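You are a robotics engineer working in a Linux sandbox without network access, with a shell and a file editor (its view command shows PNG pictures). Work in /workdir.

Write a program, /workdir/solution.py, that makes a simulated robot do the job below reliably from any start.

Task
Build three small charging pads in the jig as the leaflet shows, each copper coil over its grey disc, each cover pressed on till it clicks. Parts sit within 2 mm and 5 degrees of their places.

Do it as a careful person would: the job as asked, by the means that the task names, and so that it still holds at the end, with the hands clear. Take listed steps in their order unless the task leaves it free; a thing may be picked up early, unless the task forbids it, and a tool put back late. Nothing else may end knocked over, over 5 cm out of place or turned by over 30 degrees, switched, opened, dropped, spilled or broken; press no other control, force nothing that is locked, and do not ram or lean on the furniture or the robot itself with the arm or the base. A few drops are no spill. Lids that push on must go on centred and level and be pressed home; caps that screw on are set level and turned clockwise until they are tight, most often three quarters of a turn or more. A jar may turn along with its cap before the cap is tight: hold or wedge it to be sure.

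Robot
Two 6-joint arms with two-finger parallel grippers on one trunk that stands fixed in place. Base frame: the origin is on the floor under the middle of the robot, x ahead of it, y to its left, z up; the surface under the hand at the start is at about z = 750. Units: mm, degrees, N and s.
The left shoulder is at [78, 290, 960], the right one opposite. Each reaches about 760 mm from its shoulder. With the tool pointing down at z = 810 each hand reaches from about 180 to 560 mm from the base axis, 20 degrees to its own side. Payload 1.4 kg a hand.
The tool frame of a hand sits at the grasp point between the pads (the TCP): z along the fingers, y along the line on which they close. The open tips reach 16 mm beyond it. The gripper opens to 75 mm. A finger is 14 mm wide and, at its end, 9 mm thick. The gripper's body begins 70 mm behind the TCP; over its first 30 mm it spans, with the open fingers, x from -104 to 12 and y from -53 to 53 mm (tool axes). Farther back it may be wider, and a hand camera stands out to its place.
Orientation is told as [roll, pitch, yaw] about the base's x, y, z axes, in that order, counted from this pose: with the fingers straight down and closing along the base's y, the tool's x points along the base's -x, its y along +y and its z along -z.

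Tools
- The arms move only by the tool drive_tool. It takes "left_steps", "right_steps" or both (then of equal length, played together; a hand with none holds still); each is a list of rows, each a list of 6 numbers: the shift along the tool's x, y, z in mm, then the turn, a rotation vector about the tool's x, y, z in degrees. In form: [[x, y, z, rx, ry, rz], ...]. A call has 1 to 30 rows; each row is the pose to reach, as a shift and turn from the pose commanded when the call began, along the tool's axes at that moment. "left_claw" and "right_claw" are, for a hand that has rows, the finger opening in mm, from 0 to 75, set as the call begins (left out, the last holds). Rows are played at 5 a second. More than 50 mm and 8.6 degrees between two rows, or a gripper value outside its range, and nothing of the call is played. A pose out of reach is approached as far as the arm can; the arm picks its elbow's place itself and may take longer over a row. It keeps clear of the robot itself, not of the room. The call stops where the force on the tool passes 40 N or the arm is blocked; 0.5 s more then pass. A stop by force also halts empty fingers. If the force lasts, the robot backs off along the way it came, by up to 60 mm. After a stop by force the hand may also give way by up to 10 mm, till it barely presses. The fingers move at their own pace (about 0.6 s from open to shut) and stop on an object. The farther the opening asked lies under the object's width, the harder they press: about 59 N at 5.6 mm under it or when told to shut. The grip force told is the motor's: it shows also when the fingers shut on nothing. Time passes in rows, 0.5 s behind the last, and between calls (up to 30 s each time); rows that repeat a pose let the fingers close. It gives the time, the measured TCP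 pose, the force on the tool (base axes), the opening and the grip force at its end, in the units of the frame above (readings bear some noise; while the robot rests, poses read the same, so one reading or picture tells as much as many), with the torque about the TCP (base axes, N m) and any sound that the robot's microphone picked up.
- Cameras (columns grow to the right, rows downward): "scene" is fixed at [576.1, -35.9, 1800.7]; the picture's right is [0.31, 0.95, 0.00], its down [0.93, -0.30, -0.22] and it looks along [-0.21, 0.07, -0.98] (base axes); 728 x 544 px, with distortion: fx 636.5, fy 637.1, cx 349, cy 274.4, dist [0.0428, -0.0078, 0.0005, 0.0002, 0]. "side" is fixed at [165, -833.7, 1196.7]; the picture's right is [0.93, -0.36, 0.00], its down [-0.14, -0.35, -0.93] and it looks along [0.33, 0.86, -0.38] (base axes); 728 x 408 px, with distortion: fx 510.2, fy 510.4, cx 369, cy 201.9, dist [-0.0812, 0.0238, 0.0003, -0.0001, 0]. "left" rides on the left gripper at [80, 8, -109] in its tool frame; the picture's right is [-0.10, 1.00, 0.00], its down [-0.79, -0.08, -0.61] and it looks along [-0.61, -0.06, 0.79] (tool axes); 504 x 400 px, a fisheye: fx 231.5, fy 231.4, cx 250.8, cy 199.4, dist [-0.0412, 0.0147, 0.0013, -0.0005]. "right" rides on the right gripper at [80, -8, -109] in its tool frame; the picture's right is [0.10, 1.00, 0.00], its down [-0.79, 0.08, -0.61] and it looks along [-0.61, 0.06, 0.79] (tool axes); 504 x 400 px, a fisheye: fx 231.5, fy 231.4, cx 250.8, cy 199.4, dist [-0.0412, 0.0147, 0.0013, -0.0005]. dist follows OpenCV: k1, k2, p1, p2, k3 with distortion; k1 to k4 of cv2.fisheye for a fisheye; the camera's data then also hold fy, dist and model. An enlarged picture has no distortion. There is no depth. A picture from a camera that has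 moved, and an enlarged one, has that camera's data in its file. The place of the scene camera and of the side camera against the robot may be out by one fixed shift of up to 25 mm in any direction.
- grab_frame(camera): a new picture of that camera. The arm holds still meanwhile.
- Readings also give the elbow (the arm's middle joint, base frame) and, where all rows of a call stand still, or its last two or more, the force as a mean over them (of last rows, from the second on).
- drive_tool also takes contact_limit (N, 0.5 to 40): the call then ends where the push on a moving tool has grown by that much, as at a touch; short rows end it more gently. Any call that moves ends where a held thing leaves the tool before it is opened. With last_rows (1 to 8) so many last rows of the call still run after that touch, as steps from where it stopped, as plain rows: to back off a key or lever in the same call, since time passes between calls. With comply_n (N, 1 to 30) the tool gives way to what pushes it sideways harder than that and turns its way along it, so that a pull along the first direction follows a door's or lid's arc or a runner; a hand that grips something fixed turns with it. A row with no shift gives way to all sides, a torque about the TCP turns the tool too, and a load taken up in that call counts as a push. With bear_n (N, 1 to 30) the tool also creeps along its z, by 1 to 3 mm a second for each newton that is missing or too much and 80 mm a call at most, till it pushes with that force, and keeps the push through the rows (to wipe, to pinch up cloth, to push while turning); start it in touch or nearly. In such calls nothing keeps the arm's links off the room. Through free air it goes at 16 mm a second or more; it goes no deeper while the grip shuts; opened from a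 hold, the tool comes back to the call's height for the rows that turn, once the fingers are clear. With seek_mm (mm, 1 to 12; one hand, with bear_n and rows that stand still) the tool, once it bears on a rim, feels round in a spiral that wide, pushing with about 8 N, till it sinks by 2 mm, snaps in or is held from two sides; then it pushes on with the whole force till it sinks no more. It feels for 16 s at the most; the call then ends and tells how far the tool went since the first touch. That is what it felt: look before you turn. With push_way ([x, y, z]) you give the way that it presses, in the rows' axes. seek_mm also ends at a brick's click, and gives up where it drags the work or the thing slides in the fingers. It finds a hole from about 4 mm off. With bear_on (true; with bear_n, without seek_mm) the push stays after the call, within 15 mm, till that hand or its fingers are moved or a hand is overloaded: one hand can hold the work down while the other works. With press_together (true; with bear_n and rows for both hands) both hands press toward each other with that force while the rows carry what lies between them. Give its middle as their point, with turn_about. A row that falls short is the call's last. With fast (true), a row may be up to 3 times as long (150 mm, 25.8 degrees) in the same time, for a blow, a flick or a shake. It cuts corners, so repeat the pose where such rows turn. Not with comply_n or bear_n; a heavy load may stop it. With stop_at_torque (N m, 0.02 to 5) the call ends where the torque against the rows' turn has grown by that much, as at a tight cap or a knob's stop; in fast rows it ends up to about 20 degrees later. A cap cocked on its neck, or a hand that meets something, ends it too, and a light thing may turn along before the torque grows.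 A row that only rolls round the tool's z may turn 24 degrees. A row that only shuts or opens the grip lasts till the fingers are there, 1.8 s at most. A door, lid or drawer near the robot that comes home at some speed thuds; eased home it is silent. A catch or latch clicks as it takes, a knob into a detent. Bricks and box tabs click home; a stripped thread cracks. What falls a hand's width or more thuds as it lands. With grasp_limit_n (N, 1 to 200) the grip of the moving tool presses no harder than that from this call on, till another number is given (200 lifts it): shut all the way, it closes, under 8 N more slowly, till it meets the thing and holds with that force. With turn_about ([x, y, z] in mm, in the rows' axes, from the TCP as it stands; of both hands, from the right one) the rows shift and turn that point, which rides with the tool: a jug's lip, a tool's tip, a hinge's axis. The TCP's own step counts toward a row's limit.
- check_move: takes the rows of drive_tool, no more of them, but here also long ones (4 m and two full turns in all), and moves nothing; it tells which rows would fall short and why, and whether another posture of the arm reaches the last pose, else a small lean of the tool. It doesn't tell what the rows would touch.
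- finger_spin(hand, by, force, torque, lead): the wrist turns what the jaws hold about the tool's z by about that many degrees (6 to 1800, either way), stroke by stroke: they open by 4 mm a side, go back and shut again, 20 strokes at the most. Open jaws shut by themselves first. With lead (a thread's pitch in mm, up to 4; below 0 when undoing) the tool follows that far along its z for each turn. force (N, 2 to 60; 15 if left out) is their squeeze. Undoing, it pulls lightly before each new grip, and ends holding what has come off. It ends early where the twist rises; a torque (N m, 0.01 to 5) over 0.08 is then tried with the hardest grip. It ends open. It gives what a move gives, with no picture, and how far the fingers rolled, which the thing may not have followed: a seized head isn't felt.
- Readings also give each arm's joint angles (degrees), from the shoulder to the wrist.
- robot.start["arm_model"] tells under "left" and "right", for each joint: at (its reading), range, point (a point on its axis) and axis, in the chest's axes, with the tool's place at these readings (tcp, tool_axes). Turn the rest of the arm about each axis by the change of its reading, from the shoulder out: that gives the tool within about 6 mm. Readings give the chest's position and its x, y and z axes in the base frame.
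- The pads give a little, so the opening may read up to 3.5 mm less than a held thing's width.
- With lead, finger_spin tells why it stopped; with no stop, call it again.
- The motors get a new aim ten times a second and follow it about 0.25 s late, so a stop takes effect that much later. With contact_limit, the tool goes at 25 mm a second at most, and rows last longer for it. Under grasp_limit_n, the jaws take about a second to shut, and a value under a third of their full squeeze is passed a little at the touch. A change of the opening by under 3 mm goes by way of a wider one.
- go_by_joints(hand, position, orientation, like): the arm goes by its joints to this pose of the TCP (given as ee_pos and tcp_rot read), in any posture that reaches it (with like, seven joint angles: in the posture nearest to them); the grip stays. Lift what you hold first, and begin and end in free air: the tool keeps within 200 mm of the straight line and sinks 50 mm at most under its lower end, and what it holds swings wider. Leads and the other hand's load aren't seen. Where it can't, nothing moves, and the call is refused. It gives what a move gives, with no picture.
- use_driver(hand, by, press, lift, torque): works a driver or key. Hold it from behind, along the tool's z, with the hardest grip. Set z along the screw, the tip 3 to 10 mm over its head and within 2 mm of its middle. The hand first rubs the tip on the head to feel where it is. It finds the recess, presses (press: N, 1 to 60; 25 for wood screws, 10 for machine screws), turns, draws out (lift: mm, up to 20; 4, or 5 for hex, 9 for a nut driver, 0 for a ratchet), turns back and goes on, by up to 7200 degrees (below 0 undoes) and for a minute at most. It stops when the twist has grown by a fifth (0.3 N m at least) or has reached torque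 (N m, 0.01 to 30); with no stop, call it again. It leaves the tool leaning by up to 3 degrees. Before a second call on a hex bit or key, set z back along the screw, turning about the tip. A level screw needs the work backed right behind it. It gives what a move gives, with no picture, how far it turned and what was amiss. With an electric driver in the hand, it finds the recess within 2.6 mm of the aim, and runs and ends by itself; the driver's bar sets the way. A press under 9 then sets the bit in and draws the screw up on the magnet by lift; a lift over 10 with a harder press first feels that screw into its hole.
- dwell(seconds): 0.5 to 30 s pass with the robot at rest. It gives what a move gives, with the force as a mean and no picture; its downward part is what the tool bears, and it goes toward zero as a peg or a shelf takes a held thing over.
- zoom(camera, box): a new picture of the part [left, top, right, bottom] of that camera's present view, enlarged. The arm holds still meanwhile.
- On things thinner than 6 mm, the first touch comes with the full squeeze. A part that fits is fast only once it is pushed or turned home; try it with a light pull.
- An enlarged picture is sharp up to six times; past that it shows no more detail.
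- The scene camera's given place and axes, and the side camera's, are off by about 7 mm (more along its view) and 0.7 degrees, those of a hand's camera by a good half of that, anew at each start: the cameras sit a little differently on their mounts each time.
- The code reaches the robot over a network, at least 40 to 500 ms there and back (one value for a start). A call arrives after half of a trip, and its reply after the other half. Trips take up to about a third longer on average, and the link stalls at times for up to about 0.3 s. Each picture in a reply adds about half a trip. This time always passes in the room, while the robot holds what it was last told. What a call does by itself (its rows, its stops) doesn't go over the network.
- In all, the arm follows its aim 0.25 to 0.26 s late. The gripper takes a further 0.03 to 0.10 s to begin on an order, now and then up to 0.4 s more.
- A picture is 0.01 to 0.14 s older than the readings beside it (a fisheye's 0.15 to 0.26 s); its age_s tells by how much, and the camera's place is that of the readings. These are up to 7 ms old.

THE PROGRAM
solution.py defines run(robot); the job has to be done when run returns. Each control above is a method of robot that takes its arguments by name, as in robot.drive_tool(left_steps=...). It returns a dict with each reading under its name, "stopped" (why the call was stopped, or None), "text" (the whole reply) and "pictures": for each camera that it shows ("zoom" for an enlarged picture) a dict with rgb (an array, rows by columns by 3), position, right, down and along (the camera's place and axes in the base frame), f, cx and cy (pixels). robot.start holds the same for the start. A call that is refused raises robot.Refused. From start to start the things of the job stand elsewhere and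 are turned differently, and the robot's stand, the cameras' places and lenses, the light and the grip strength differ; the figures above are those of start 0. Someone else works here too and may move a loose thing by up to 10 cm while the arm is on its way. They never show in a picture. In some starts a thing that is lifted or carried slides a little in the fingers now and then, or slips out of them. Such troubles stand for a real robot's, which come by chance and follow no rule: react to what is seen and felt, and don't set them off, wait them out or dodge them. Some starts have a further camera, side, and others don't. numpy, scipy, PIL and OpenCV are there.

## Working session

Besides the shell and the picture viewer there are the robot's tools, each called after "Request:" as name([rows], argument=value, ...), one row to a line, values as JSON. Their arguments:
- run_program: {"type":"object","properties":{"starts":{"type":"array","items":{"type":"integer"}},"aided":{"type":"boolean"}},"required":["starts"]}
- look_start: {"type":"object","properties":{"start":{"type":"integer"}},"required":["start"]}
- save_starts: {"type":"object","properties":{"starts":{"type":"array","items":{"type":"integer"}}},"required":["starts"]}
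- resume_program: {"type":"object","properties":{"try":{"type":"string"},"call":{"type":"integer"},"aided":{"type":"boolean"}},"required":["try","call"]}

Start 0 reads:
time: 0.0
left_ee_pos: [299.2, 143.0, 969.4]
left_tcp_rot: [-0.6, 0.3, -0.6]
left_contact_force: [-0.5, 0.2, 0.0]
left_torque: [-0.01, -0.01, 0.03]
left_gripper_width: 75.1
left_gripper_force: 0.1
left_joint angles: [28.7, 11.3, 0.0, 94.6, 74.1, 89.3, 28.2]
left_elbow: [122.5, 263.7, 1216.6]
right_ee_pos: [310.9, -116.5, 970.1]
right_tcp_rot: [0.6, 0.2, 0.5]
right_contact_force: [-0.3, 0.4, -0.2]
right_torque: [0.01, 0.02, -0.01]
right_gripper_width: 75.1
right_gripper_force: 0.0
right_joint angles: [31.7, 16.5, 0.0, 88.0, 75.4, 89.3, 31.1]
right_elbow: [138.7, -251.0, 1215.2]
chest position: [0.1, 0.1, 960.1]
chest axes: [[1.0, 0.0, 0.0], [0.0, 1.0, 0.0], [0.0, 0.0, 1.0]]
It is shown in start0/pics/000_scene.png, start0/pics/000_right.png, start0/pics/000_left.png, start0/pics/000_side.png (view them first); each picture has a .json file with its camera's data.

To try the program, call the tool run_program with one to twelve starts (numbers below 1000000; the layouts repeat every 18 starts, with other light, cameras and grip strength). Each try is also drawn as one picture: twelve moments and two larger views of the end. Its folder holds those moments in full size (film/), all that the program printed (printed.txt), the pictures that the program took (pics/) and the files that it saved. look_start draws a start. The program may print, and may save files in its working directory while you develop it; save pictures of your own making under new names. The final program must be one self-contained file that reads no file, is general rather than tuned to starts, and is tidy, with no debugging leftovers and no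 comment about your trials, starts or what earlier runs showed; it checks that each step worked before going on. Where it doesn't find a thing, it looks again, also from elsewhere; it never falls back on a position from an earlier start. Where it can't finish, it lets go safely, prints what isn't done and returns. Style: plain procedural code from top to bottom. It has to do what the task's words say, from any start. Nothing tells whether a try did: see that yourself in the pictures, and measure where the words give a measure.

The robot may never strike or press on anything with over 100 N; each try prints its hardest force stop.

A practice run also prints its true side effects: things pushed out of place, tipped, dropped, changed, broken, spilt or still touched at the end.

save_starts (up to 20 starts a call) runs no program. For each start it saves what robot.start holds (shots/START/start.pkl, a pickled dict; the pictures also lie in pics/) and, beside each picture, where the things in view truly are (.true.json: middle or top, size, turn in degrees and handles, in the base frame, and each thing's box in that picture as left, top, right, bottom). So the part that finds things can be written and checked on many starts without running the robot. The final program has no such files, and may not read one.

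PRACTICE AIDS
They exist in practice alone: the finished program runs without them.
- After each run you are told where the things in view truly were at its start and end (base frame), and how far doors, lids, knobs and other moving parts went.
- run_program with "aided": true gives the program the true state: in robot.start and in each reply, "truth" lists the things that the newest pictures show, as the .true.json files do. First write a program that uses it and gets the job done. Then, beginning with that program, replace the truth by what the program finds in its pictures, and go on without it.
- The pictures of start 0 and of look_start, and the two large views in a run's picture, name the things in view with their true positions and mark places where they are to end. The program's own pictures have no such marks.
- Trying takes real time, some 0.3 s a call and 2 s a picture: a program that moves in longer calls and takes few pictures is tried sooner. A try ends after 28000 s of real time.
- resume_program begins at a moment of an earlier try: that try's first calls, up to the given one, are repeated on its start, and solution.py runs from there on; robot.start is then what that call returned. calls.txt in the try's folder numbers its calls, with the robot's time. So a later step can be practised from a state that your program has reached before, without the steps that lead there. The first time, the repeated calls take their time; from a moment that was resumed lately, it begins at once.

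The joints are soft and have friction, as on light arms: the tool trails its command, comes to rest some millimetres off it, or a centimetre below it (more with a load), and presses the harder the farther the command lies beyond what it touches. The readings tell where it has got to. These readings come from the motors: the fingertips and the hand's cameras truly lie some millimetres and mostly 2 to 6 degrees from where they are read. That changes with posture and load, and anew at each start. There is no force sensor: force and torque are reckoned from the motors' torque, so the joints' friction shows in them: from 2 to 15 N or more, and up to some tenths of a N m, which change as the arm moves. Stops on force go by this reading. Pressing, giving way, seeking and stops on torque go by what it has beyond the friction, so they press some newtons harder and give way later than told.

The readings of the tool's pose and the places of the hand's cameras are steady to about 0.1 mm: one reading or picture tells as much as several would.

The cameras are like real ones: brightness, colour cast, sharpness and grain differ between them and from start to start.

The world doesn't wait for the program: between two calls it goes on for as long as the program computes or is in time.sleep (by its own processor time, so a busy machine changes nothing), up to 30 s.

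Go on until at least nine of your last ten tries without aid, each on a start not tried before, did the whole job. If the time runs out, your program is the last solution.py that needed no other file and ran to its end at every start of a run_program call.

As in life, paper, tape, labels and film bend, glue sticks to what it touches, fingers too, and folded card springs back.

```bash
cd /workdir; ls -laR . | head -50; cat start0/pics/*.json; nproc; free -g; python3 -c "import cv2, numpy, scipy; print(cv2.__version__, numpy.__version__, scipy.__version__)"
```

```text
.:
total 16
drwxr-xr-x  4 agent agent 4096 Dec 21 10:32 .
drwxr-xr-x 22 root  root  4096 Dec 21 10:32 ..
drwxr-xr-x  2 agent agent 4096 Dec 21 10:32 pics
drwxr-xr-x  3 agent agent 4096 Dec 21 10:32 start0

./pics:
total 8
drwxr-xr-x 2 agent agent 4096 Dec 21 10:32 .
drwxr-xr-x 4 agent agent 4096 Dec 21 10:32 ..

./start0:
total 12
drwxr-xr-x 3 agent agent 4096 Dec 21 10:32 .
drwxr-xr-x 4 agent agent 4096 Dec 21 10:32 ..
drwxr-xr-x 2 agent agent 4096 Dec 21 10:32 pics

./start0/pics:
total 1464
drwxr-xr-x 2 agent agent   4096 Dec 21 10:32 .
drwxr-xr-x 3 agent agent   4096 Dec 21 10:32 ..
-rw-r--r-- 1 agent agent    274 Jan  1  1970 000_left.json
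-rw-r--r-- 1 agent agent 279631 Jan  1  1970 000_left.png
-rw-r--r-- 1 agent agent    273 Jan  1  1970 000_right.json
-rw-r--r-- 1 agent agent 269294 Jan  1  1970 000_right.png
-rw-r--r-- 1 agent agent    272 Jan  1  1970 000_scene.json
-rw-r--r-- 1 agent agent 512118 Jan  1  1970 000_scene.png
-rw-r--r-- 1 agent agent    275 Jan  1  1970 000_side.json
-rw-r--r-- 1 agent agent 401634 Jan  1  1970 000_side.png
{"position": [220.0, 153.9, 1081.0], "right": [0.1068, 0.9943, -0.0113], "down": [0.7896, -0.0779, 0.6087], "along": [0.6042, -0.074, -0.7933], "f": 231.5, "cx": 250.8, "cy": 199.4, "fy": 231.4, "dist": [-0.0412, 0.0147, 0.0013, -0.0005], "model": "fisheye", "age_s": 0.202}{"position": [231.1, -127.5, 1082.0], "right": [-0.107, 0.9942, 0.0114], "down": [0.7892, 0.0779, 0.6091], "along": [0.6047, 0.0741, -0.7929], "f": 231.5, "cx": 250.8, "cy": 199.4, "fy": 231.4, "dist": [-0.0412, 0.0147, 0.0013, -0.0005], "model": "fisheye", "age_s": 0.156}{"position": [576.1, -35.9, 1800.7], "right": [0.3092, 0.951, 0.0], "down": [0.9285, -0.3019, -0.2163], "along": [-0.2057, 0.0669, -0.9763], "f": 636.5, "cx": 349.0, "cy": 274.4, "fy": 637.1, "dist": [0.0428, -0.0078, 0.0005, 0.0002, 0], "model": "radial", "age_s": 0.126}{"position": [165.0, -833.7, 1196.7], "right": [0.9337, -0.3581, 0.0], "down": [-0.1357, -0.3538, -0.9254], "along": [0.3314, 0.864, -0.3789], "f": 510.2, "cx": 369.0, "cy": 201.9, "fy": 510.4, "dist": [-0.0812, 0.0238, 0.0003, -0.0001, 0], "model": "radial", "age_s": 0.091}2
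               total        used        free      shared  buff/cache   available
Mem:               3           0           3           0           0           3
Swap:              0           0           0
4.12.0 2.3.5 1.16.1
```

View /workdir/start0/pics/000_scene.png

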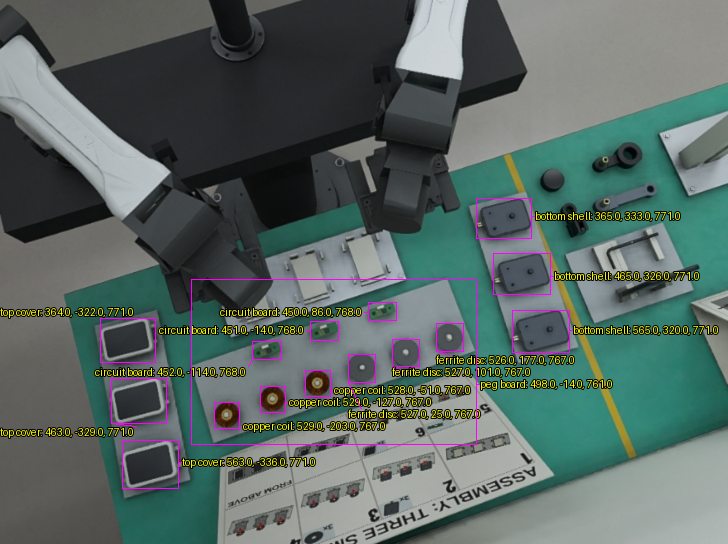

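View /workdir/start0/pics/000_right.png

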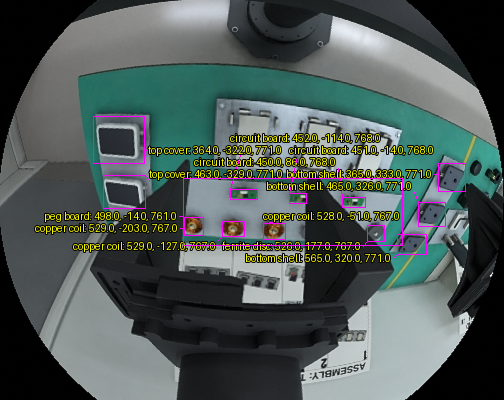

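View /workdir/start0/pics/000_left.png

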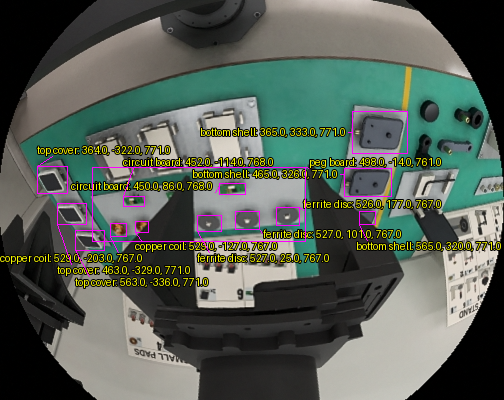

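View /workdir/start0/pics/000_side.png

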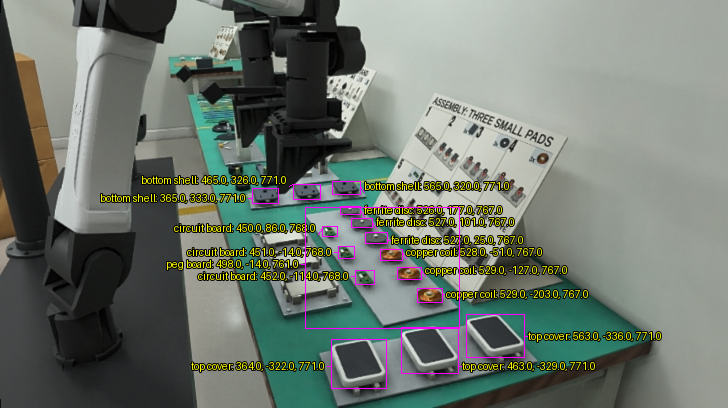

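Request:
save_starts(starts=[0,1,2,3,4,5,6,7,8,9,10,11,12,13,14,15,16,17])

```text
shots/0: start.pkl, pics/000_scene.true.json, pics/000_right.true.json, pics/000_left.true.json, pics/000_side.true.json
shots/1: start.pkl, pics/000_scene.true.json, pics/000_right.true.json, pics/000_left.true.json, pics/000_side.true.json
shots/2: start.pkl, pics/000_scene.true.json, pics/000_right.true.json, pics/000_left.true.json, pics/000_side.true.json
shots/3: start.pkl, pics/000_scene.true.json, pics/000_right.true.json, pics/000_left.true.json, pics/000_side.true.json
shots/4: start.pkl, pics/000_scene.true.json, pics/000_right.true.json, pics/000_left.true.json, pics/000_side.true.json
shots/5: start.pkl, pics/000_scene.true.json, pics/000_right.true.json, pics/000_left.true.json, pics/000_side.true.json
shots/6: start.pkl, pics/000_scene.true.json, pics/000_right.true.json, pics/000_left.true.json, pics/000_side.true.json
shots/7: start.pkl, pics/000_scene.true.json, pics/000_right.true.json, pics/000_left.true.json, pics/000_side.true.json
shots/8: start.pkl, pics/000_scene.true.json, pics/000_right.true.json, pics/000_left.true.json, pics/000_side.true.json
shots/9: start.pkl, pics/000_scene.true.json, pics/000_right.true.json, pics/000_left.true.json, pics/000_side.true.json
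shots/10: start.pkl, pics/000_scene.true.json, pics/000_right.true.json, pics/000_left.true.json, pics/000_side.true.json
shots/11: start.pkl, pics/000_scene.true.json, pics/000_right.true.json, pics/000_left.true.json, pics/000_side.true.json
shots/12: start.pkl, pics/000_scene.true.json, pics/000_right.true.json, pics/000_left.true.json, pics/000_side.true.json
shots/13: start.pkl, pics/000_scene.true.json, pics/000_right.true.json, pics/000_left.true.json, pics/000_side.true.json
shots/14: start.pkl, pics/000_scene.true.json, pics/000_right.true.json, pics/000_left.true.json, pics/000_side.true.json
shots/15: start.pkl, pics/000_scene.true.json, pics/000_right.true.json, pics/000_left.true.json, pics/000_side.true.json
shots/16: start.pkl, pics/000_scene.true.json, pics/000_right.true.json, pics/000_left.true.json, pics/000_side.true.json
shots/17: start.pkl, pics/000_scene.true.json, pics/000_right.true.json, pics/000_left.true.json, pics/000_side.true.json
```

```bash
cd /workdir; ls shots shots/0 shots/0/pics; cat shots/0/pics/*scene*.true.json; python3 -c "
import pickle
d=pickle.load(open('shots/0/start.pkl','rb'))
for k,v in d.items():
    if k=='pictures':
        for kk,vv in v.items(): print(kk,{a:(b if a!='rgb' else b.shape) for a,b in vv.items()})
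    else: print(k,v)
"
```

```text
shots:
0
1
10
11
12
13
14
15
16
17
2
3
4
5
6
7
8
9

shots/0:
pics
start.pkl

shots/0/pics:
000_left.json
000_left.png
000_left.true.json
000_right.json
000_right.png
000_right.true.json
000_scene.json
000_scene.png
000_scene.true.json
000_side.json
000_side.png
000_side.true.json
{"time_s": 0.0, "things": [{"name": "bottom shell", "centre": [365.0, 333.0, 771.0], "size": [56.0, 90.0, 10.0], "yaw": -4.0, "tilt": 0, "foot_top_z": [766.0, 776.0], "box": [476, 198, 531, 238]}, {"name": "ferrite disc", "centre": [526.0, 177.0, 767.0], "size": [45.0, 45.0, 2.0], "yaw": -90.0, "tilt": 0, "foot_top_z": [766.0, 768.0], "box": [436, 323, 463, 351]}, {"name": "copper coil", "centre": [528.0, -51.0, 767.0], "size": [40.0, 40.0, 2.0], "yaw": -90.0, "tilt": 0, "foot_top_z": [766.0, 768.0], "box": [305, 370, 330, 396]}, {"name": "circuit board", "centre": [450.0, 86.0, 768.0], "size": [44.0, 17.0, 5.0], "yaw": -90.0, "tilt": 0, "foot_top_z": [766.0, 771.0], "box": [368, 302, 396, 320]}, {"name": "bottom shell", "centre": [465.0, 326.0, 771.0], "size": [56.0, 90.0, 10.0], "yaw": -4.0, "tilt": 0, "foot_top_z": [766.0, 776.0], "box": [493, 253, 550, 294]}, {"name": "ferrite disc", "centre": [527.0, 101.0, 767.0], "size": [45.0, 45.0, 2.0], "yaw": -90.0, "tilt": 0, "foot_top_z": [766.0, 768.0], "box": [392, 339, 419, 366]}, {"name": "copper coil", "centre": [529.0, -127.0, 767.0], "size": [40.0, 40.0, 2.0], "yaw": -90.0, "tilt": 0, "foot_top_z": [766.0, 768.0], "box": [260, 386, 285, 412]}, {"name": "circuit board", "centre": [451.0, -14.0, 768.0], "size": [44.0, 17.0, 5.0], "yaw": -90.0, "tilt": 0, "foot_top_z": [766.0, 771.0], "box": [310, 321, 338, 340]}, {"name": "bottom shell", "centre": [565.0, 320.0, 771.0], "size": [56.0, 90.0, 10.0], "yaw": -4.0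, "tilt": 0, "foot_top_z": [766.0, 776.0], "box": [512, 310, 569, 352]}, {"name": "ferrite disc", "centre": [527.0, 25.0, 767.0], "size": [45.0, 45.0, 2.0], "yaw": -90.0, "tilt": 0, "foot_top_z": [766.0, 768.0], "box": [348, 354, 375, 382]}, {"name": "copper coil", "centre": [529.0, -203.0, 767.0], "size": [40.0, 40.0, 2.0], "yaw": -90.0, "tilt": 0, "foot_top_z": [766.0, 768.0], "box": [214, 402, 239, 428]}, {"name": "circuit board", "centre": [452.0, -114.0, 768.0], "size": [44.0, 17.0, 5.0], "yaw": -90.0, "tilt": 0, "foot_top_z": [766.0, 771.0], "box": [252, 341, 281, 359]}, {"name": "top cover", "centre": [364.0, -322.0, 771.0], "size": [56.0, 78.0, 10.0], "yaw": -4.0, "tilt": 0, "foot_top_z": [766.0, 776.0], "box": [100, 318, 155, 362]}, {"name": "top cover", "centre": [463.0, -329.0, 771.0], "size": [56.0, 78.0, 10.0], "yaw": -4.0, "tilt": 0, "foot_top_z": [766.0, 776.0], "box": [111, 378, 166, 423]}, {"name": "top cover", "centre": [563.0, -336.0, 771.0], "size": [56.0, 78.0, 10.0], "yaw": -4.0, "tilt": 0, "foot_top_z": [766.0, 776.0], "box": [122, 440, 178, 488]}, {"name": "peg board", "centre": [498.0, -14.0, 761.0], "size": [450.0, 130.0, 22.0], "yaw": -90.0, "tilt": 0, "foot_top_z": [750.0, 772.0], "box": [191, 279, 476, 444]}]}stopped None
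text time: 0.0
left_ee_pos: [299.2, 143.0, 969.4]
left_tcp_rot: [-0.6, 0.3, -0.6]
left_contact_force: [-0.5, 0.2, 0.0]
left_torque: [-0.01, -0.01, 0.03]
left_gripper_width: 75.1
left_gripper_force: 0.1
left_joint angles: [28.7, 11.3, 0.0, 94.6, 74.1, 89.3, 28.2]
left_elbow: [122.5, 263.7, 1216.6]
right_ee_pos: [310.9, -116.5, 970.1]
right_tcp_rot: [0.6, 0.2, 0.5]
right_contact_force: [-0.3, 0.4, -0.2]
right_torque: [0.01, 0.02, -0.01]
right_gripper_width: 75.1
right_gripper_force: 0.0
right_joint angles: [31.7, 16.5, 0.0, 88.0, 75.4, 89.3, 31.1]
right_elbow: [138.7, -251.0, 1215.2]
chest position: [0.1, 0.1, 960.1]
chest axes: [[1.0, 0.0, 0.0], [0.0, 1.0, 0.0], [0.0, 0.0, 1.0]]
time 0.0
left_ee_pos [299.2, 143.0, 969.4]
left_tcp_rot [-0.6, 0.3, -0.6]
left_contact_force [-0.5, 0.2, 0.0]
left_torque [-0.01, -0.01, 0.03]
left_gripper_width 75.1
left_gripper_force 0.1
left_joint angles [28.7, 11.3, 0.0, 94.6, 74.1, 89.3, 28.2]
left_elbow [122.5, 263.7, 1216.6]
right_ee_pos [310.9, -116.5, 970.1]
right_tcp_rot [0.6, 0.2, 0.5]
right_contact_force [-0.3, 0.4, -0.2]
right_torque [0.01, 0.02, -0.01]
right_gripper_width 75.1
right_gripper_force 0.0
right_joint angles [31.7, 16.5, 0.0, 88.0, 75.4, 89.3, 31.1]
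right_elbow [138.7, -251.0, 1215.2]
chest position [0.1, 0.1, 960.1]
chest axes [[1.0, 0.0, 0.0], [0.0, 1.0, 0.0], [0.0, 0.0, 1.0]]
scene {'position': array([ 576.1,  -35.9, 1800.7]), 'right': array([0.3092, 0.951 , 0.    ]), 'down': array([ 0.9285, -0.3019, -0.2163]), 'along': array([-0.2057,  0.0669, -0.9763]), 'f': 636.5, 'cx': 349.0, 'cy': 274.4, 'fy': 637.1, 'dist': array([ 0.0428, -0.0078,  0.0005,  0.0002,  0.    ]), 'model': 'radial', 'age_s': 0.126, 'rgb': (544, 728, 3)}
right {'position': array([ 231.1, -127.5, 1082. ]), 'right': array([-0.107 ,  0.9942,  0.0114]), 'down': array([0.7892, 0.0779, 0.6091]), 'along': array([ 0.6047,  0.0741, -0.7929]), 'f': 231.5, 'cx': 250.8, 'cy': 199.4, 'fy': 231.4, 'dist': array([-0.0412,  0.0147,  0.0013, -0.0005]), 'model': 'fisheye', 'age_s': 0.156, 'rgb': (400, 504, 3)}
left {'position': array([ 220. ,  153.9, 1081. ]), 'right': array([ 0.1068,  0.9943, -0.0113]), 'down': array([ 0.7896, -0.0779,  0.6087]), 'along': array([ 0.6042, -0.074 , -0.7933]), 'f': 231.5, 'cx': 250.8, 'cy': 199.4, 'fy': 231.4, 'dist': array([-0.0412,  0.0147,  0.0013, -0.0005]), 'model': 'fisheye', 'age_s': 0.202, 'rgb': (400, 504, 3)}
side {'position': array([ 165. , -833.7, 1196.7]), 'right': array([ 0.9337, -0.3581,  0.    ]), 'down': array([-0.1357, -0.3538, -0.9254]), 'along': array([ 0.3314,  0.864 , -0.3789]), 'f': 510.2, 'cx': 369.0, 'cy': 201.9, 'fy': 510.4, 'dist': array([-0.0812,  0.0238,  0.0003, -0.0001,  0.    ]), 'model': 'radial', 'age_s': 0.091, 'rgb': (408, 728, 3)}
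arm_model {'left': {'at': [28.74, 11.31, 0.0, 94.55, 74.1, 89.33, 28.16], 'range': [[-148.0, 173.0], [-88.0, 118.0], [0.0, 0.0], [2.0, 175.0], [-88.0, 88.0], [2.0, 178.0], [-118.0, 118.0]], 'point': [[60.0, 300.0, -40.9], [77.5, 290.4, 0.0], [77.5, 290.4, 0.0], [122.9, 265.5, 258.9], [344.0, 144.3, 249.6], [378.6, 125.3, 175.6], [343.8, 143.9, 140.3]], 'axis': [[0.0, 0.0, -1.0], [0.4808, 0.8768, 0.0], [0.0, 0.0, 0.0], [0.4808, 0.8768, 0.0], [0.4808, 0.8768, 0.0], [0.8768, -0.4808, 0.0006], [0.0051, 0.0105, 0.9999]], 'slides': [False, False, False, False, False, False, False], 'tcp': [299.2, 143.0, 9.5], 'tool_axes': [[-0.9999, 0.01, 0.005], [0.0099, 0.9999, -0.0106], [-0.0051, -0.0105, -0.9999]]}, 'right': {'at': [31.66, 16.47, 0.0, 87.96, 75.43, 89.33, 31.12], 'range': [[-148.0, 173.0], [-88.0, 118.0], [0.0, 0.0], [2.0, 175.0], [-88.0, 88.0], [2.0, 178.0], [-118.0, 118.0]], 'point': [[60.0, -300.0, -40.9], [77.0, -289.5, 0.0], [77.0, -289.5, 0.0], [140.7, -250.2, 253.2], [355.4, -117.8, 250.2], [389.2, -97.0, 176.3], [355.4, -117.3, 140.9]], 'axis': [[0.0, 0.0, 1.0], [-0.5249, 0.8512, 0.0], [0.0, 0.0, 0.0], [-0.5249, 0.8512, 0.0], [-0.5249, 0.8512, 0.0], [-0.8512, -0.5249, -0.0025], [-0.004, 0.0112, -0.9999]], 'slides': [False, False, False, False, False, False, False], 'tcp': [310.9, -116.3, 10.1], 'tool_axes': [[-1.0, -0.0094, 0.0039], [-0.0094, 0.9999, 0.0112], [-0.004, 0.0112, -0.9999]]}}
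```

```bash
cd /workdir; cat > sum.py <<'E'
import json,pickle,glob
for s in range(18):
    d=pickle.load(open(f'shots/{s}/start.pkl','rb'))
    t=json.load(open(f'shots/{s}/pics/000_scene.true.json'))['things']
    print(s,list(d['pictures']),d['left_ee_pos'],d['right_ee_pos'],d['chest position'],d['pictures']['scene']['position'],d['pictures']['scene']['f'])
    for n in sorted(set(x['name'] for x in t)):
        print('   ',n,[(x['centre'],x['yaw']) for x in t if x['name']==n], [x['size'] for x in t if x['name']==n][0])
E
python3 sum.py
python3 -c "
from PIL import Image
W=Image.new('RGB',(728*3,544*3))
for k in range(2):
  for i in range(9):
    W.paste(Image.open(f'shots/{i+9*k}/pics/000_scene.png'),(728*(i%3),544*(i//3)))
  W.save(f'm{k}.png')
"
```

```text
0 ['scene', 'right', 'left', 'side'] [299.2, 143.0, 969.4] [310.9, -116.5, 970.1] [0.1, 0.1, 960.1] [ 576.1  -35.9 1800.7] 636.5
    bottom shell [([365.0, 333.0, 771.0], -4.0), ([465.0, 326.0, 771.0], -4.0), ([565.0, 320.0, 771.0], -4.0)] [56.0, 90.0, 10.0]
    circuit board [([450.0, 86.0, 768.0], -90.0), ([451.0, -14.0, 768.0], -90.0), ([452.0, -114.0, 768.0], -90.0)] [44.0, 17.0, 5.0]
    copper coil [([528.0, -51.0, 767.0], -90.0), ([529.0, -127.0, 767.0], -90.0), ([529.0, -203.0, 767.0], -90.0)] [40.0, 40.0, 2.0]
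    ferrite disc [([526.0, 177.0, 767.0], -90.0), ([527.0, 101.0, 767.0], -90.0), ([527.0, 25.0, 767.0], -90.0)] [45.0, 45.0, 2.0]
    peg board [([498.0, -14.0, 761.0], -90.0)] [450.0, 130.0, 22.0]
    top cover [([364.0, -322.0, 771.0], -4.0), ([463.0, -329.0, 771.0], -4.0), ([563.0, -336.0, 771.0], -4.0)] [56.0, 78.0, 10.0]
1 ['scene', 'right', 'left', 'side'] [313.5, 112.4, 970.0] [297.4, -150.8, 969.1] [-0.2, 0.1, 960.0] [ 452.4 -100.7 1800.7] 491.6
    bottom shell [([389.0, 327.0, 771.0], -6.0), ([488.0, 317.0, 771.0], -6.0), ([588.0, 307.0, 771.0], -6.0)] [56.0, 90.0, 10.0]
    circuit board [([510.0, 105.0, 768.0], -90.0), ([509.0, 5.0, 768.0], -90.0), ([508.0, -95.0, 768.0], -90.0)] [44.0, 17.0, 5.0]
    copper coil [([586.0, -34.0, 767.0], -90.0), ([585.0, -110.0, 767.0], -90.0), ([585.0, -186.0, 767.0], -90.0)] [40.0, 40.0, 2.0]
    ferrite disc [([588.0, 194.0, 767.0], -90.0), ([587.0, 118.0, 767.0], -90.0), ([586.0, 42.0, 767.0], -90.0)] [45.0, 45.0, 2.0]
    shell board [([489.0, 323.0, 758.0], -96.0)] [105.0, 280.0, 16.0]
    top cover [([411.0, -331.0, 771.0], 8.0), ([510.0, -316.0, 771.0], 8.0), ([609.0, -302.0, 771.0], 8.0)] [56.0, 78.0, 10.0]
2 ['scene', 'right', 'left', 'side'] [263.5, 467.0, 967.2] [305.9, -126.5, 992.2] [-0.1, -0.1, 960.0] [ 196.5 -169.  1792.4] 701.8
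    bottom shell [([405.0, 317.0, 771.0], 3.0), ([505.0, 322.0, 771.0], 3.0), ([605.0, 327.0, 771.0], 3.0)] [56.0, 90.0, 10.0]
    circuit board [([501.0, 103.0, 768.0], -90.0), ([501.0, 3.0, 768.0], -90.0), ([502.0, -97.0, 768.0], -90.0)] [44.0, 17.0, 5.0]
    copper coil [([579.0, -35.0, 767.0], -90.0), ([579.0, -111.0, 767.0], -90.0), ([579.0, -187.0, 767.0], -90.0)] [40.0, 40.0, 2.0]
    ferrite disc [([578.0, 193.0, 767.0], -90.0), ([578.0, 117.0, 767.0], -90.0), ([578.0, 41.0, 767.0], -90.0)] [45.0, 45.0, 2.0]
    post cap [([375.0, 445.0, 757.0], -90.0)] [39.0, 39.0, 15.0]
    top cover [([399.0, -314.0, 771.0], 3.0), ([498.0, -308.0, 771.0], 3.0), ([598.0, -303.0, 771.0], 3.0)] [56.0, 78.0, 10.0]
3 ['scene', 'right', 'left', 'side'] [345.3, 191.0, 969.8] [311.7, -111.9, 969.9] [-0.0, -0.0, 959.8] [ 698.9  312.  2130.3] 739.8
    bottom shell [([383.0, 365.0, 771.0], 5.0), ([482.0, 374.0, 771.0], 5.0), ([582.0, 382.0, 771.0], 5.0)] [56.0, 90.0, 10.0]
    circuit board [([512.0, 125.0, 768.0], -89.0), ([513.0, 25.0, 768.0], -89.0), ([515.0, -75.0, 768.0], -89.0)] [44.0, 17.0, 5.0]
    copper coil [([591.0, -12.0, 767.0], -89.0), ([592.0, -88.0, 767.0], -89.0), ([593.0, -164.0, 767.0], -89.0)] [40.0, 40.0, 2.0]
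    ferrite disc [([587.0, 216.0, 767.0], -89.0), ([588.0, 140.0, 767.0], -89.0), ([590.0, 64.0, 767.0], -89.0)] [45.0, 45.0, 2.0]
    shell board [([482.0, 380.0, 758.0], -85.0)] [105.0, 280.0, 16.0]
    top cover [([461.0, -283.0, 771.0], 3.0), ([561.0, -279.0, 771.0], 3.0), ([660.0, -274.0, 771.0], 3.0)] [56.0, 78.0, 10.0]
4 ['scene', 'right', 'left', 'side'] [295.6, 156.2, 969.6] [312.8, -114.3, 969.8] [0.1, -0.0, 960.1] [ 588.    12.6 1733. ] 692.2
    bottom shell [([299.0, 305.0, 771.0], -3.0), ([399.0, 300.0, 771.0], -3.0), ([499.0, 295.0, 771.0], -3.0)] [56.0, 90.0, 10.0]
    circuit board [([417.0, 101.0, 768.0], -89.0), ([418.0, 1.0, 768.0], -89.0), ([419.0, -99.0, 768.0], -89.0)] [44.0, 17.0, 5.0]
    copper coil [([495.0, -36.0, 767.0], -89.0), ([496.0, -112.0, 767.0], -89.0), ([497.0, -188.0, 767.0], -89.0)] [40.0, 40.0, 2.0]
    ferrite disc [([493.0, 192.0, 767.0], -89.0), ([494.0, 116.0, 767.0], -89.0), ([494.0, 40.0, 767.0], -89.0)] [45.0, 45.0, 2.0]
    shell board [([399.0, 307.0, 758.0], -93.0)] [105.0, 280.0, 16.0]
    top cover [([264.0, -307.0, 771.0], -1.0), ([364.0, -308.0, 771.0], -1.0), ([464.0, -309.0, 771.0], -1.0)] [56.0, 78.0, 10.0]
5 ['scene', 'right', 'left', 'side'] [309.9, 128.5, 969.2] [285.7, -171.1, 1016.1] [0.1, 0.1, 960.0] [ 650.3  131.6 1761.1] 646.8
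    bottom shell [([356.0, 268.0, 771.0], -1.0), ([456.0, 265.0, 771.0], -1.0), ([556.0, 263.0, 771.0], -1.0)] [56.0, 90.0, 10.0]
    circuit board [([463.0, 55.0, 768.0], -90.0), ([463.0, -45.0, 768.0], -90.0), ([463.0, -145.0, 768.0], -90.0)] [44.0, 17.0, 5.0]
    copper coil [([540.0, -83.0, 767.0], -90.0), ([540.0, -159.0, 767.0], -90.0), ([540.0, -235.0, 767.0], -90.0)] [40.0, 40.0, 2.0]
    ferrite disc [([540.0, 145.0, 767.0], -90.0), ([540.0, 69.0, 767.0], -90.0), ([540.0, -7.0, 767.0], -90.0)] [45.0, 45.0, 2.0]
    shell board [([456.0, 272.0, 758.0], -91.0)] [105.0, 280.0, 16.0]
    top cover [([404.0, -374.0, 771.0], 1.0), ([504.0, -372.0, 771.0], 1.0), ([604.0, -370.0, 771.0], 1.0)] [56.0, 78.0, 10.0]
6 ['scene', 'right', 'left', 'side'] [310.5, 117.5, 970.0] [340.6, -197.6, 969.7] [0.1, 0.1, 960.1] [ 619.4 -272.6 1717. ] 491.7
    bottom shell [([373.0, 256.0, 771.0], 1.0), ([473.0, 257.0, 771.0], 1.0), ([573.0, 259.0, 771.0], 1.0)] [56.0, 90.0, 10.0]
    circuit board [([464.0, 52.0, 768.0], -91.0), ([463.0, -48.0, 768.0], -91.0), ([461.0, -148.0, 768.0], -91.0)] [44.0, 17.0, 5.0]
    copper coil [([539.0, -87.0, 767.0], -91.0), ([538.0, -163.0, 767.0], -91.0), ([537.0, -239.0, 767.0], -91.0)] [40.0, 40.0, 2.0]
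    cover board [([427.0, -364.0, 758.0], -86.0)] [105.0, 280.0, 16.0]
    ferrite disc [([542.0, 141.0, 767.0], -91.0), ([541.0, 65.0, 767.0], -91.0), ([540.0, -11.0, 767.0], -91.0)] [45.0, 45.0, 2.0]
    top cover [([328.0, -371.0, 771.0], 4.0), ([427.0, -364.0, 771.0], 4.0), ([527.0, -357.0, 771.0], 4.0)] [56.0, 78.0, 10.0]
7 ['scene', 'right', 'left', 'side'] [260.6, 461.3, 966.6] [304.7, -130.4, 969.7] [-0.1, 0.1, 959.9] [   7.3  246.7 2094.7] 739.8
    bottom shell [([422.0, 323.0, 771.0], 0.0), ([522.0, 323.0, 771.0], 0.0), ([622.0, 324.0, 771.0], 0.0)] [56.0, 90.0, 10.0]
    circuit board [([512.0, 85.0, 768.0], -89.0), ([514.0, -15.0, 768.0], -89.0), ([515.0, -115.0, 768.0], -89.0)] [44.0, 17.0, 5.0]
    copper coil [([591.0, -52.0, 767.0], -89.0), ([593.0, -128.0, 767.0], -89.0), ([594.0, -204.0, 767.0], -89.0)] [40.0, 40.0, 2.0]
    ferrite disc [([588.0, 176.0, 767.0], -89.0), ([589.0, 100.0, 767.0], -89.0), ([590.0, 24.0, 767.0], -89.0)] [45.0, 45.0, 2.0]
    post cap [([375.0, 445.0, 757.0], -90.0)] [39.0, 39.0, 15.0]
    top cover [([370.0, -310.0, 771.0], 0.0), ([470.0, -309.0, 771.0], 0.0), ([570.0, -308.0, 771.0], 0.0)] [56.0, 78.0, 10.0]
8 ['scene', 'right', 'left', 'side'] [346.7, 189.8, 969.6] [273.1, -441.9, 964.6] [-0.2, -0.1, 960.0] [  51.1  -40.7 1763.6] 739.8
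    bottom shell [([366.0, 376.0, 771.0], -5.0), ([466.0, 367.0, 771.0], -5.0), ([565.0, 357.0, 771.0], -5.0)] [56.0, 90.0, 10.0]
    circuit board [([517.0, 129.0, 768.0], -91.0), ([515.0, 29.0, 768.0], -91.0), ([514.0, -71.0, 768.0], -91.0)] [44.0, 17.0, 5.0]
    copper coil [([592.0, -10.0, 767.0], -91.0), ([590.0, -86.0, 767.0], -91.0), ([589.0, -162.0, 767.0], -91.0)] [40.0, 40.0, 2.0]
    ferrite disc [([596.0, 218.0, 767.0], -91.0), ([595.0, 142.0, 767.0], -91.0), ([593.0, 66.0, 767.0], -91.0)] [45.0, 45.0, 2.0]
    shell board [([466.0, 373.0, 758.0], -95.0)] [105.0, 280.0, 16.0]
    top cover [([371.0, -277.0, 771.0], 0.0), ([471.0, -277.0, 771.0], 0.0), ([571.0, -277.0, 771.0], 0.0)] [56.0, 78.0, 10.0]
9 ['scene', 'right', 'left', 'side'] [277.8, 436.1, 1000.9] [242.2, -486.3, 1013.7] [-0.1, -0.0, 960.1] [  36.2  151.2 1755.9] 568.4
    bottom shell [([360.0, 282.0, 771.0], 2.0), ([460.0, 286.0, 771.0], 2.0), ([560.0, 289.0, 771.0], 2.0)] [56.0, 90.0, 10.0]
    circuit board [([455.0, 39.0, 768.0], -89.0), ([456.0, -61.0, 768.0], -89.0), ([457.0, -161.0, 768.0], -89.0)] [44.0, 17.0, 5.0]
    copper coil [([534.0, -99.0, 767.0], -89.0), ([534.0, -175.0, 767.0], -89.0), ([535.0, -251.0, 767.0], -89.0)] [40.0, 40.0, 2.0]
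    ferrite disc [([532.0, 129.0, 767.0], -89.0), ([532.0, 53.0, 767.0], -89.0), ([533.0, -23.0, 767.0], -89.0)] [45.0, 45.0, 2.0]
    post cap [([325.0, 395.0, 757.0], -90.0)] [39.0, 39.0, 15.0]
    top cover [([310.0, -370.0, 771.0], 0.0), ([410.0, -370.0, 771.0], 0.0), ([510.0, -371.0, 771.0], 0.0)] [56.0, 78.0, 10.0]
10 ['scene', 'right', 'left', 'side'] [259.7, 464.9, 966.8] [310.3, -135.2, 975.3] [0.0, 0.0, 960.0] [ 525.1   83.4 1814.6] 646.4
    bottom shell [([403.0, 329.0, 771.0], -10.0), ([501.0, 312.0, 771.0], -10.0), ([600.0, 296.0, 771.0], -10.0)] [56.0, 90.0, 10.0]
    circuit board [([463.0, 102.0, 768.0], -91.0), ([461.0, 2.0, 768.0], -91.0), ([459.0, -98.0, 768.0], -91.0)] [44.0, 17.0, 5.0]
    copper coil [([537.0, -38.0, 767.0], -91.0), ([536.0, -114.0, 767.0], -91.0), ([535.0, -190.0, 767.0], -91.0)] [40.0, 40.0, 2.0]
    ferrite disc [([541.0, 190.0, 767.0], -91.0), ([540.0, 114.0, 767.0], -91.0), ([539.0, 38.0, 767.0], -91.0)] [45.0, 45.0, 2.0]
    post cap [([325.0, 445.0, 757.0], -90.0)] [39.0, 39.0, 15.0]
    top cover [([340.0, -322.0, 771.0], 3.0), ([440.0, -318.0, 771.0], 3.0), ([540.0, -313.0, 771.0], 3.0)] [56.0, 78.0, 10.0]
11 ['scene', 'right', 'left', 'side'] [299.7, 251.8, 970.5] [291.9, -410.4, 967.5] [0.3, -0.1, 959.9] [ 385.2  163.4 1830.1] 694.7
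    bottom shell [([353.0, 393.0, 771.0], 3.0), ([453.0, 398.0, 771.0], 3.0), ([552.0, 403.0, 771.0], 3.0)] [56.0, 90.0, 10.0]
    circuit board [([469.0, 199.0, 768.0], -90.0), ([469.0, 99.0, 768.0], -90.0), ([468.0, -1.0, 768.0], -90.0)] [44.0, 17.0, 5.0]
    copper coil [([545.0, 60.0, 767.0], -90.0), ([545.0, -16.0, 767.0], -90.0), ([545.0, -92.0, 767.0], -90.0)] [40.0, 40.0, 2.0]
    ferrite disc [([546.0, 288.0, 767.0], -90.0), ([546.0, 212.0, 767.0], -90.0), ([546.0, 136.0, 767.0], -90.0)] [45.0, 45.0, 2.0]
    shell board [([452.0, 405.0, 758.0], -87.0)] [105.0, 280.0, 16.0]
    top cover [([325.0, -199.0, 771.0], -8.0), ([424.0, -213.0, 771.0], -8.0), ([523.0, -228.0, 771.0], -8.0)] [56.0, 78.0, 10.0]
12 ['scene', 'right', 'left', 'side'] [321.8, 228.6, 1019.6] [282.2, -436.0, 1002.8] [0.2, 0.1, 960.1] [ 605.8   16.2 2164.4] 739.8
    bottom shell [([338.0, 373.0, 771.0], 3.0), ([438.0, 378.0, 771.0], 3.0), ([538.0, 383.0, 771.0], 3.0)] [56.0, 90.0, 10.0]
    circuit board [([457.0, 154.0, 768.0], -90.0), ([457.0, 54.0, 768.0], -90.0), ([456.0, -46.0, 768.0], -90.0)] [44.0, 17.0, 5.0]
    copper coil [([533.0, 15.0, 767.0], -90.0), ([533.0, -61.0, 767.0], -90.0), ([532.0, -137.0, 767.0], -90.0)] [40.0, 40.0, 2.0]
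    ferrite disc [([535.0, 243.0, 767.0], -90.0), ([534.0, 167.0, 767.0], -90.0), ([534.0, 91.0, 767.0], -90.0)] [45.0, 45.0, 2.0]
    shell board [([438.0, 385.0, 758.0], -87.0)] [105.0, 280.0, 16.0]
    top cover [([334.0, -278.0, 771.0], 8.0), ([433.0, -264.0, 771.0], 8.0), ([532.0, -250.0, 771.0], 8.0)] [56.0, 78.0, 10.0]
13 ['scene', 'right', 'left', 'side'] [279.7, 439.9, 1005.5] [244.7, -482.9, 967.7] [-0.2, 0.1, 959.9] [  62.2  -79.5 1774.2] 620.3
    bottom shell [([440.0, 278.0, 771.0], -10.0), ([539.0, 260.0, 771.0], -10.0), ([637.0, 241.0, 771.0], -10.0)] [56.0, 90.0, 10.0]
    circuit board [([513.0, 40.0, 768.0], -90.0), ([513.0, -60.0, 768.0], -90.0), ([513.0, -160.0, 768.0], -90.0)] [44.0, 17.0, 5.0]
    copper coil [([590.0, -98.0, 767.0], -90.0), ([590.0, -174.0, 767.0], -90.0), ([590.0, -250.0, 767.0], -90.0)] [40.0, 40.0, 2.0]
    ferrite disc [([590.0, 130.0, 767.0], -90.0), ([590.0, 54.0, 767.0], -90.0), ([590.0, -22.0, 767.0], -90.0)] [45.0, 45.0, 2.0]
    post cap [([375.0, 395.0, 757.0], -90.0)] [39.0, 39.0, 15.0]
    top cover [([386.0, -384.0, 771.0], 1.0), ([486.0, -382.0, 771.0], 1.0), ([586.0, -381.0, 771.0], 1.0)] [56.0, 78.0, 10.0]
14 ['scene', 'right', 'left', 'side'] [244.8, 484.0, 988.0] [276.9, -440.5, 966.4] [0.1, 0.0, 960.2] [ 102.   202.5 1770.9] 687.5
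    bottom shell [([343.0, 361.0, 771.0], -7.0), ([442.0, 349.0, 771.0], -7.0), ([542.0, 337.0, 771.0], -7.0)] [56.0, 90.0, 10.0]
    circuit board [([451.0, 137.0, 768.0], -89.0), ([453.0, 37.0, 768.0], -89.0), ([454.0, -63.0, 768.0], -89.0)] [44.0, 17.0, 5.0]
    copper coil [([530.0, 0.0, 767.0], -89.0), ([532.0, -76.0, 767.0], -89.0), ([533.0, -152.0, 767.0], -89.0)] [40.0, 40.0, 2.0]
    ferrite disc [([526.0, 228.0, 767.0], -89.0), ([528.0, 152.0, 767.0], -89.0), ([529.0, 76.0, 767.0], -89.0)] [45.0, 45.0, 2.0]
    post cap [([325.0, 495.0, 757.0], -90.0)] [39.0, 39.0, 15.0]
    top cover [([428.0, -263.0, 771.0], 0.0), ([528.0, -263.0, 771.0], 0.0), ([628.0, -264.0, 771.0], 0.0)] [56.0, 78.0, 10.0]
15 ['scene', 'right', 'left', 'side'] [316.7, 98.9, 969.6] [235.6, -491.1, 1002.8] [0.0, -0.1, 959.9] [ 120.8 -133.2 1780.9] 679.6
    bottom shell [([336.0, 231.0, 771.0], 4.0), ([436.0, 238.0, 771.0], 4.0), ([536.0, 244.0, 771.0], 4.0)] [56.0, 90.0, 10.0]
    circuit board [([454.0, 31.0, 768.0], -90.0), ([454.0, -69.0, 768.0], -90.0), ([454.0, -169.0, 768.0], -90.0)] [44.0, 17.0, 5.0]
    copper coil [([531.0, -107.0, 767.0], -90.0), ([531.0, -183.0, 767.0], -90.0), ([531.0, -259.0, 767.0], -90.0)] [40.0, 40.0, 2.0]
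    ferrite disc [([531.0, 121.0, 767.0], -90.0), ([531.0, 45.0, 767.0], -90.0), ([531.0, -31.0, 767.0], -90.0)] [45.0, 45.0, 2.0]
    shell board [([436.0, 244.0, 758.0], -86.0)] [105.0, 280.0, 16.0]
    top cover [([315.0, -373.0, 771.0], -4.0), ([415.0, -379.0, 771.0], -4.0), ([515.0, -385.0, 771.0], -4.0)] [56.0, 78.0, 10.0]
16 ['scene', 'right', 'left', 'side'] [319.5, 102.1, 969.6] [241.2, -491.0, 967.6] [0.0, -0.1, 959.9] [ 521.5 -229.6 1791.6] 501.5
    bottom shell [([417.0, 228.0, 771.0], 1.0), ([517.0, 229.0, 771.0], 1.0), ([617.0, 230.0, 771.0], 1.0)] [56.0, 90.0, 10.0]
    circuit board [([517.0, 32.0, 768.0], -90.0), ([517.0, -68.0, 768.0], -90.0), ([517.0, -168.0, 768.0], -90.0)] [44.0, 17.0, 5.0]
    copper coil [([594.0, -106.0, 767.0], -90.0), ([594.0, -182.0, 767.0], -90.0), ([594.0, -258.0, 767.0], -90.0)] [40.0, 40.0, 2.0]
    ferrite disc [([594.0, 122.0, 767.0], -90.0), ([594.0, 46.0, 767.0], -90.0), ([594.0, -30.0, 767.0], -90.0)] [45.0, 45.0, 2.0]
    shell board [([517.0, 235.0, 758.0], -89.0)] [105.0, 280.0, 16.0]
    top cover [([373.0, -380.0, 771.0], 1.0), ([473.0, -378.0, 771.0], 1.0), ([573.0, -376.0, 771.0], 1.0)] [56.0, 78.0, 10.0]
17 ['scene', 'right', 'left', 'side'] [279.7, 433.9, 967.6] [240.4, -487.0, 967.2] [-0.0, 0.1, 960.1] [ 126.   100.9 1794.1] 610.9
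    bottom shell [([380.0, 241.0, 771.0], 5.0), ([479.0, 250.0, 771.0], 5.0), ([579.0, 259.0, 771.0], 5.0)] [56.0, 90.0, 10.0]
    circuit board [([463.0, 40.0, 768.0], -90.0), ([463.0, -60.0, 768.0], -90.0), ([463.0, -160.0, 768.0], -90.0)] [44.0, 17.0, 5.0]
    copper coil [([540.0, -98.0, 767.0], -90.0), ([540.0, -174.0, 767.0], -90.0), ([540.0, -250.0, 767.0], -90.0)] [40.0, 40.0, 2.0]
    ferrite disc [([540.0, 130.0, 767.0], -90.0), ([540.0, 54.0, 767.0], -90.0), ([540.0, -22.0, 767.0], -90.0)] [45.0, 45.0, 2.0]
    post cap [([325.0, 395.0, 757.0], -90.0)] [39.0, 39.0, 15.0]
    top cover [([368.0, -376.0, 771.0], 0.0), ([468.0, -377.0, 771.0], 0.0), ([568.0, -377.0, 771.0], 0.0)] [56.0, 78.0, 10.0]
```

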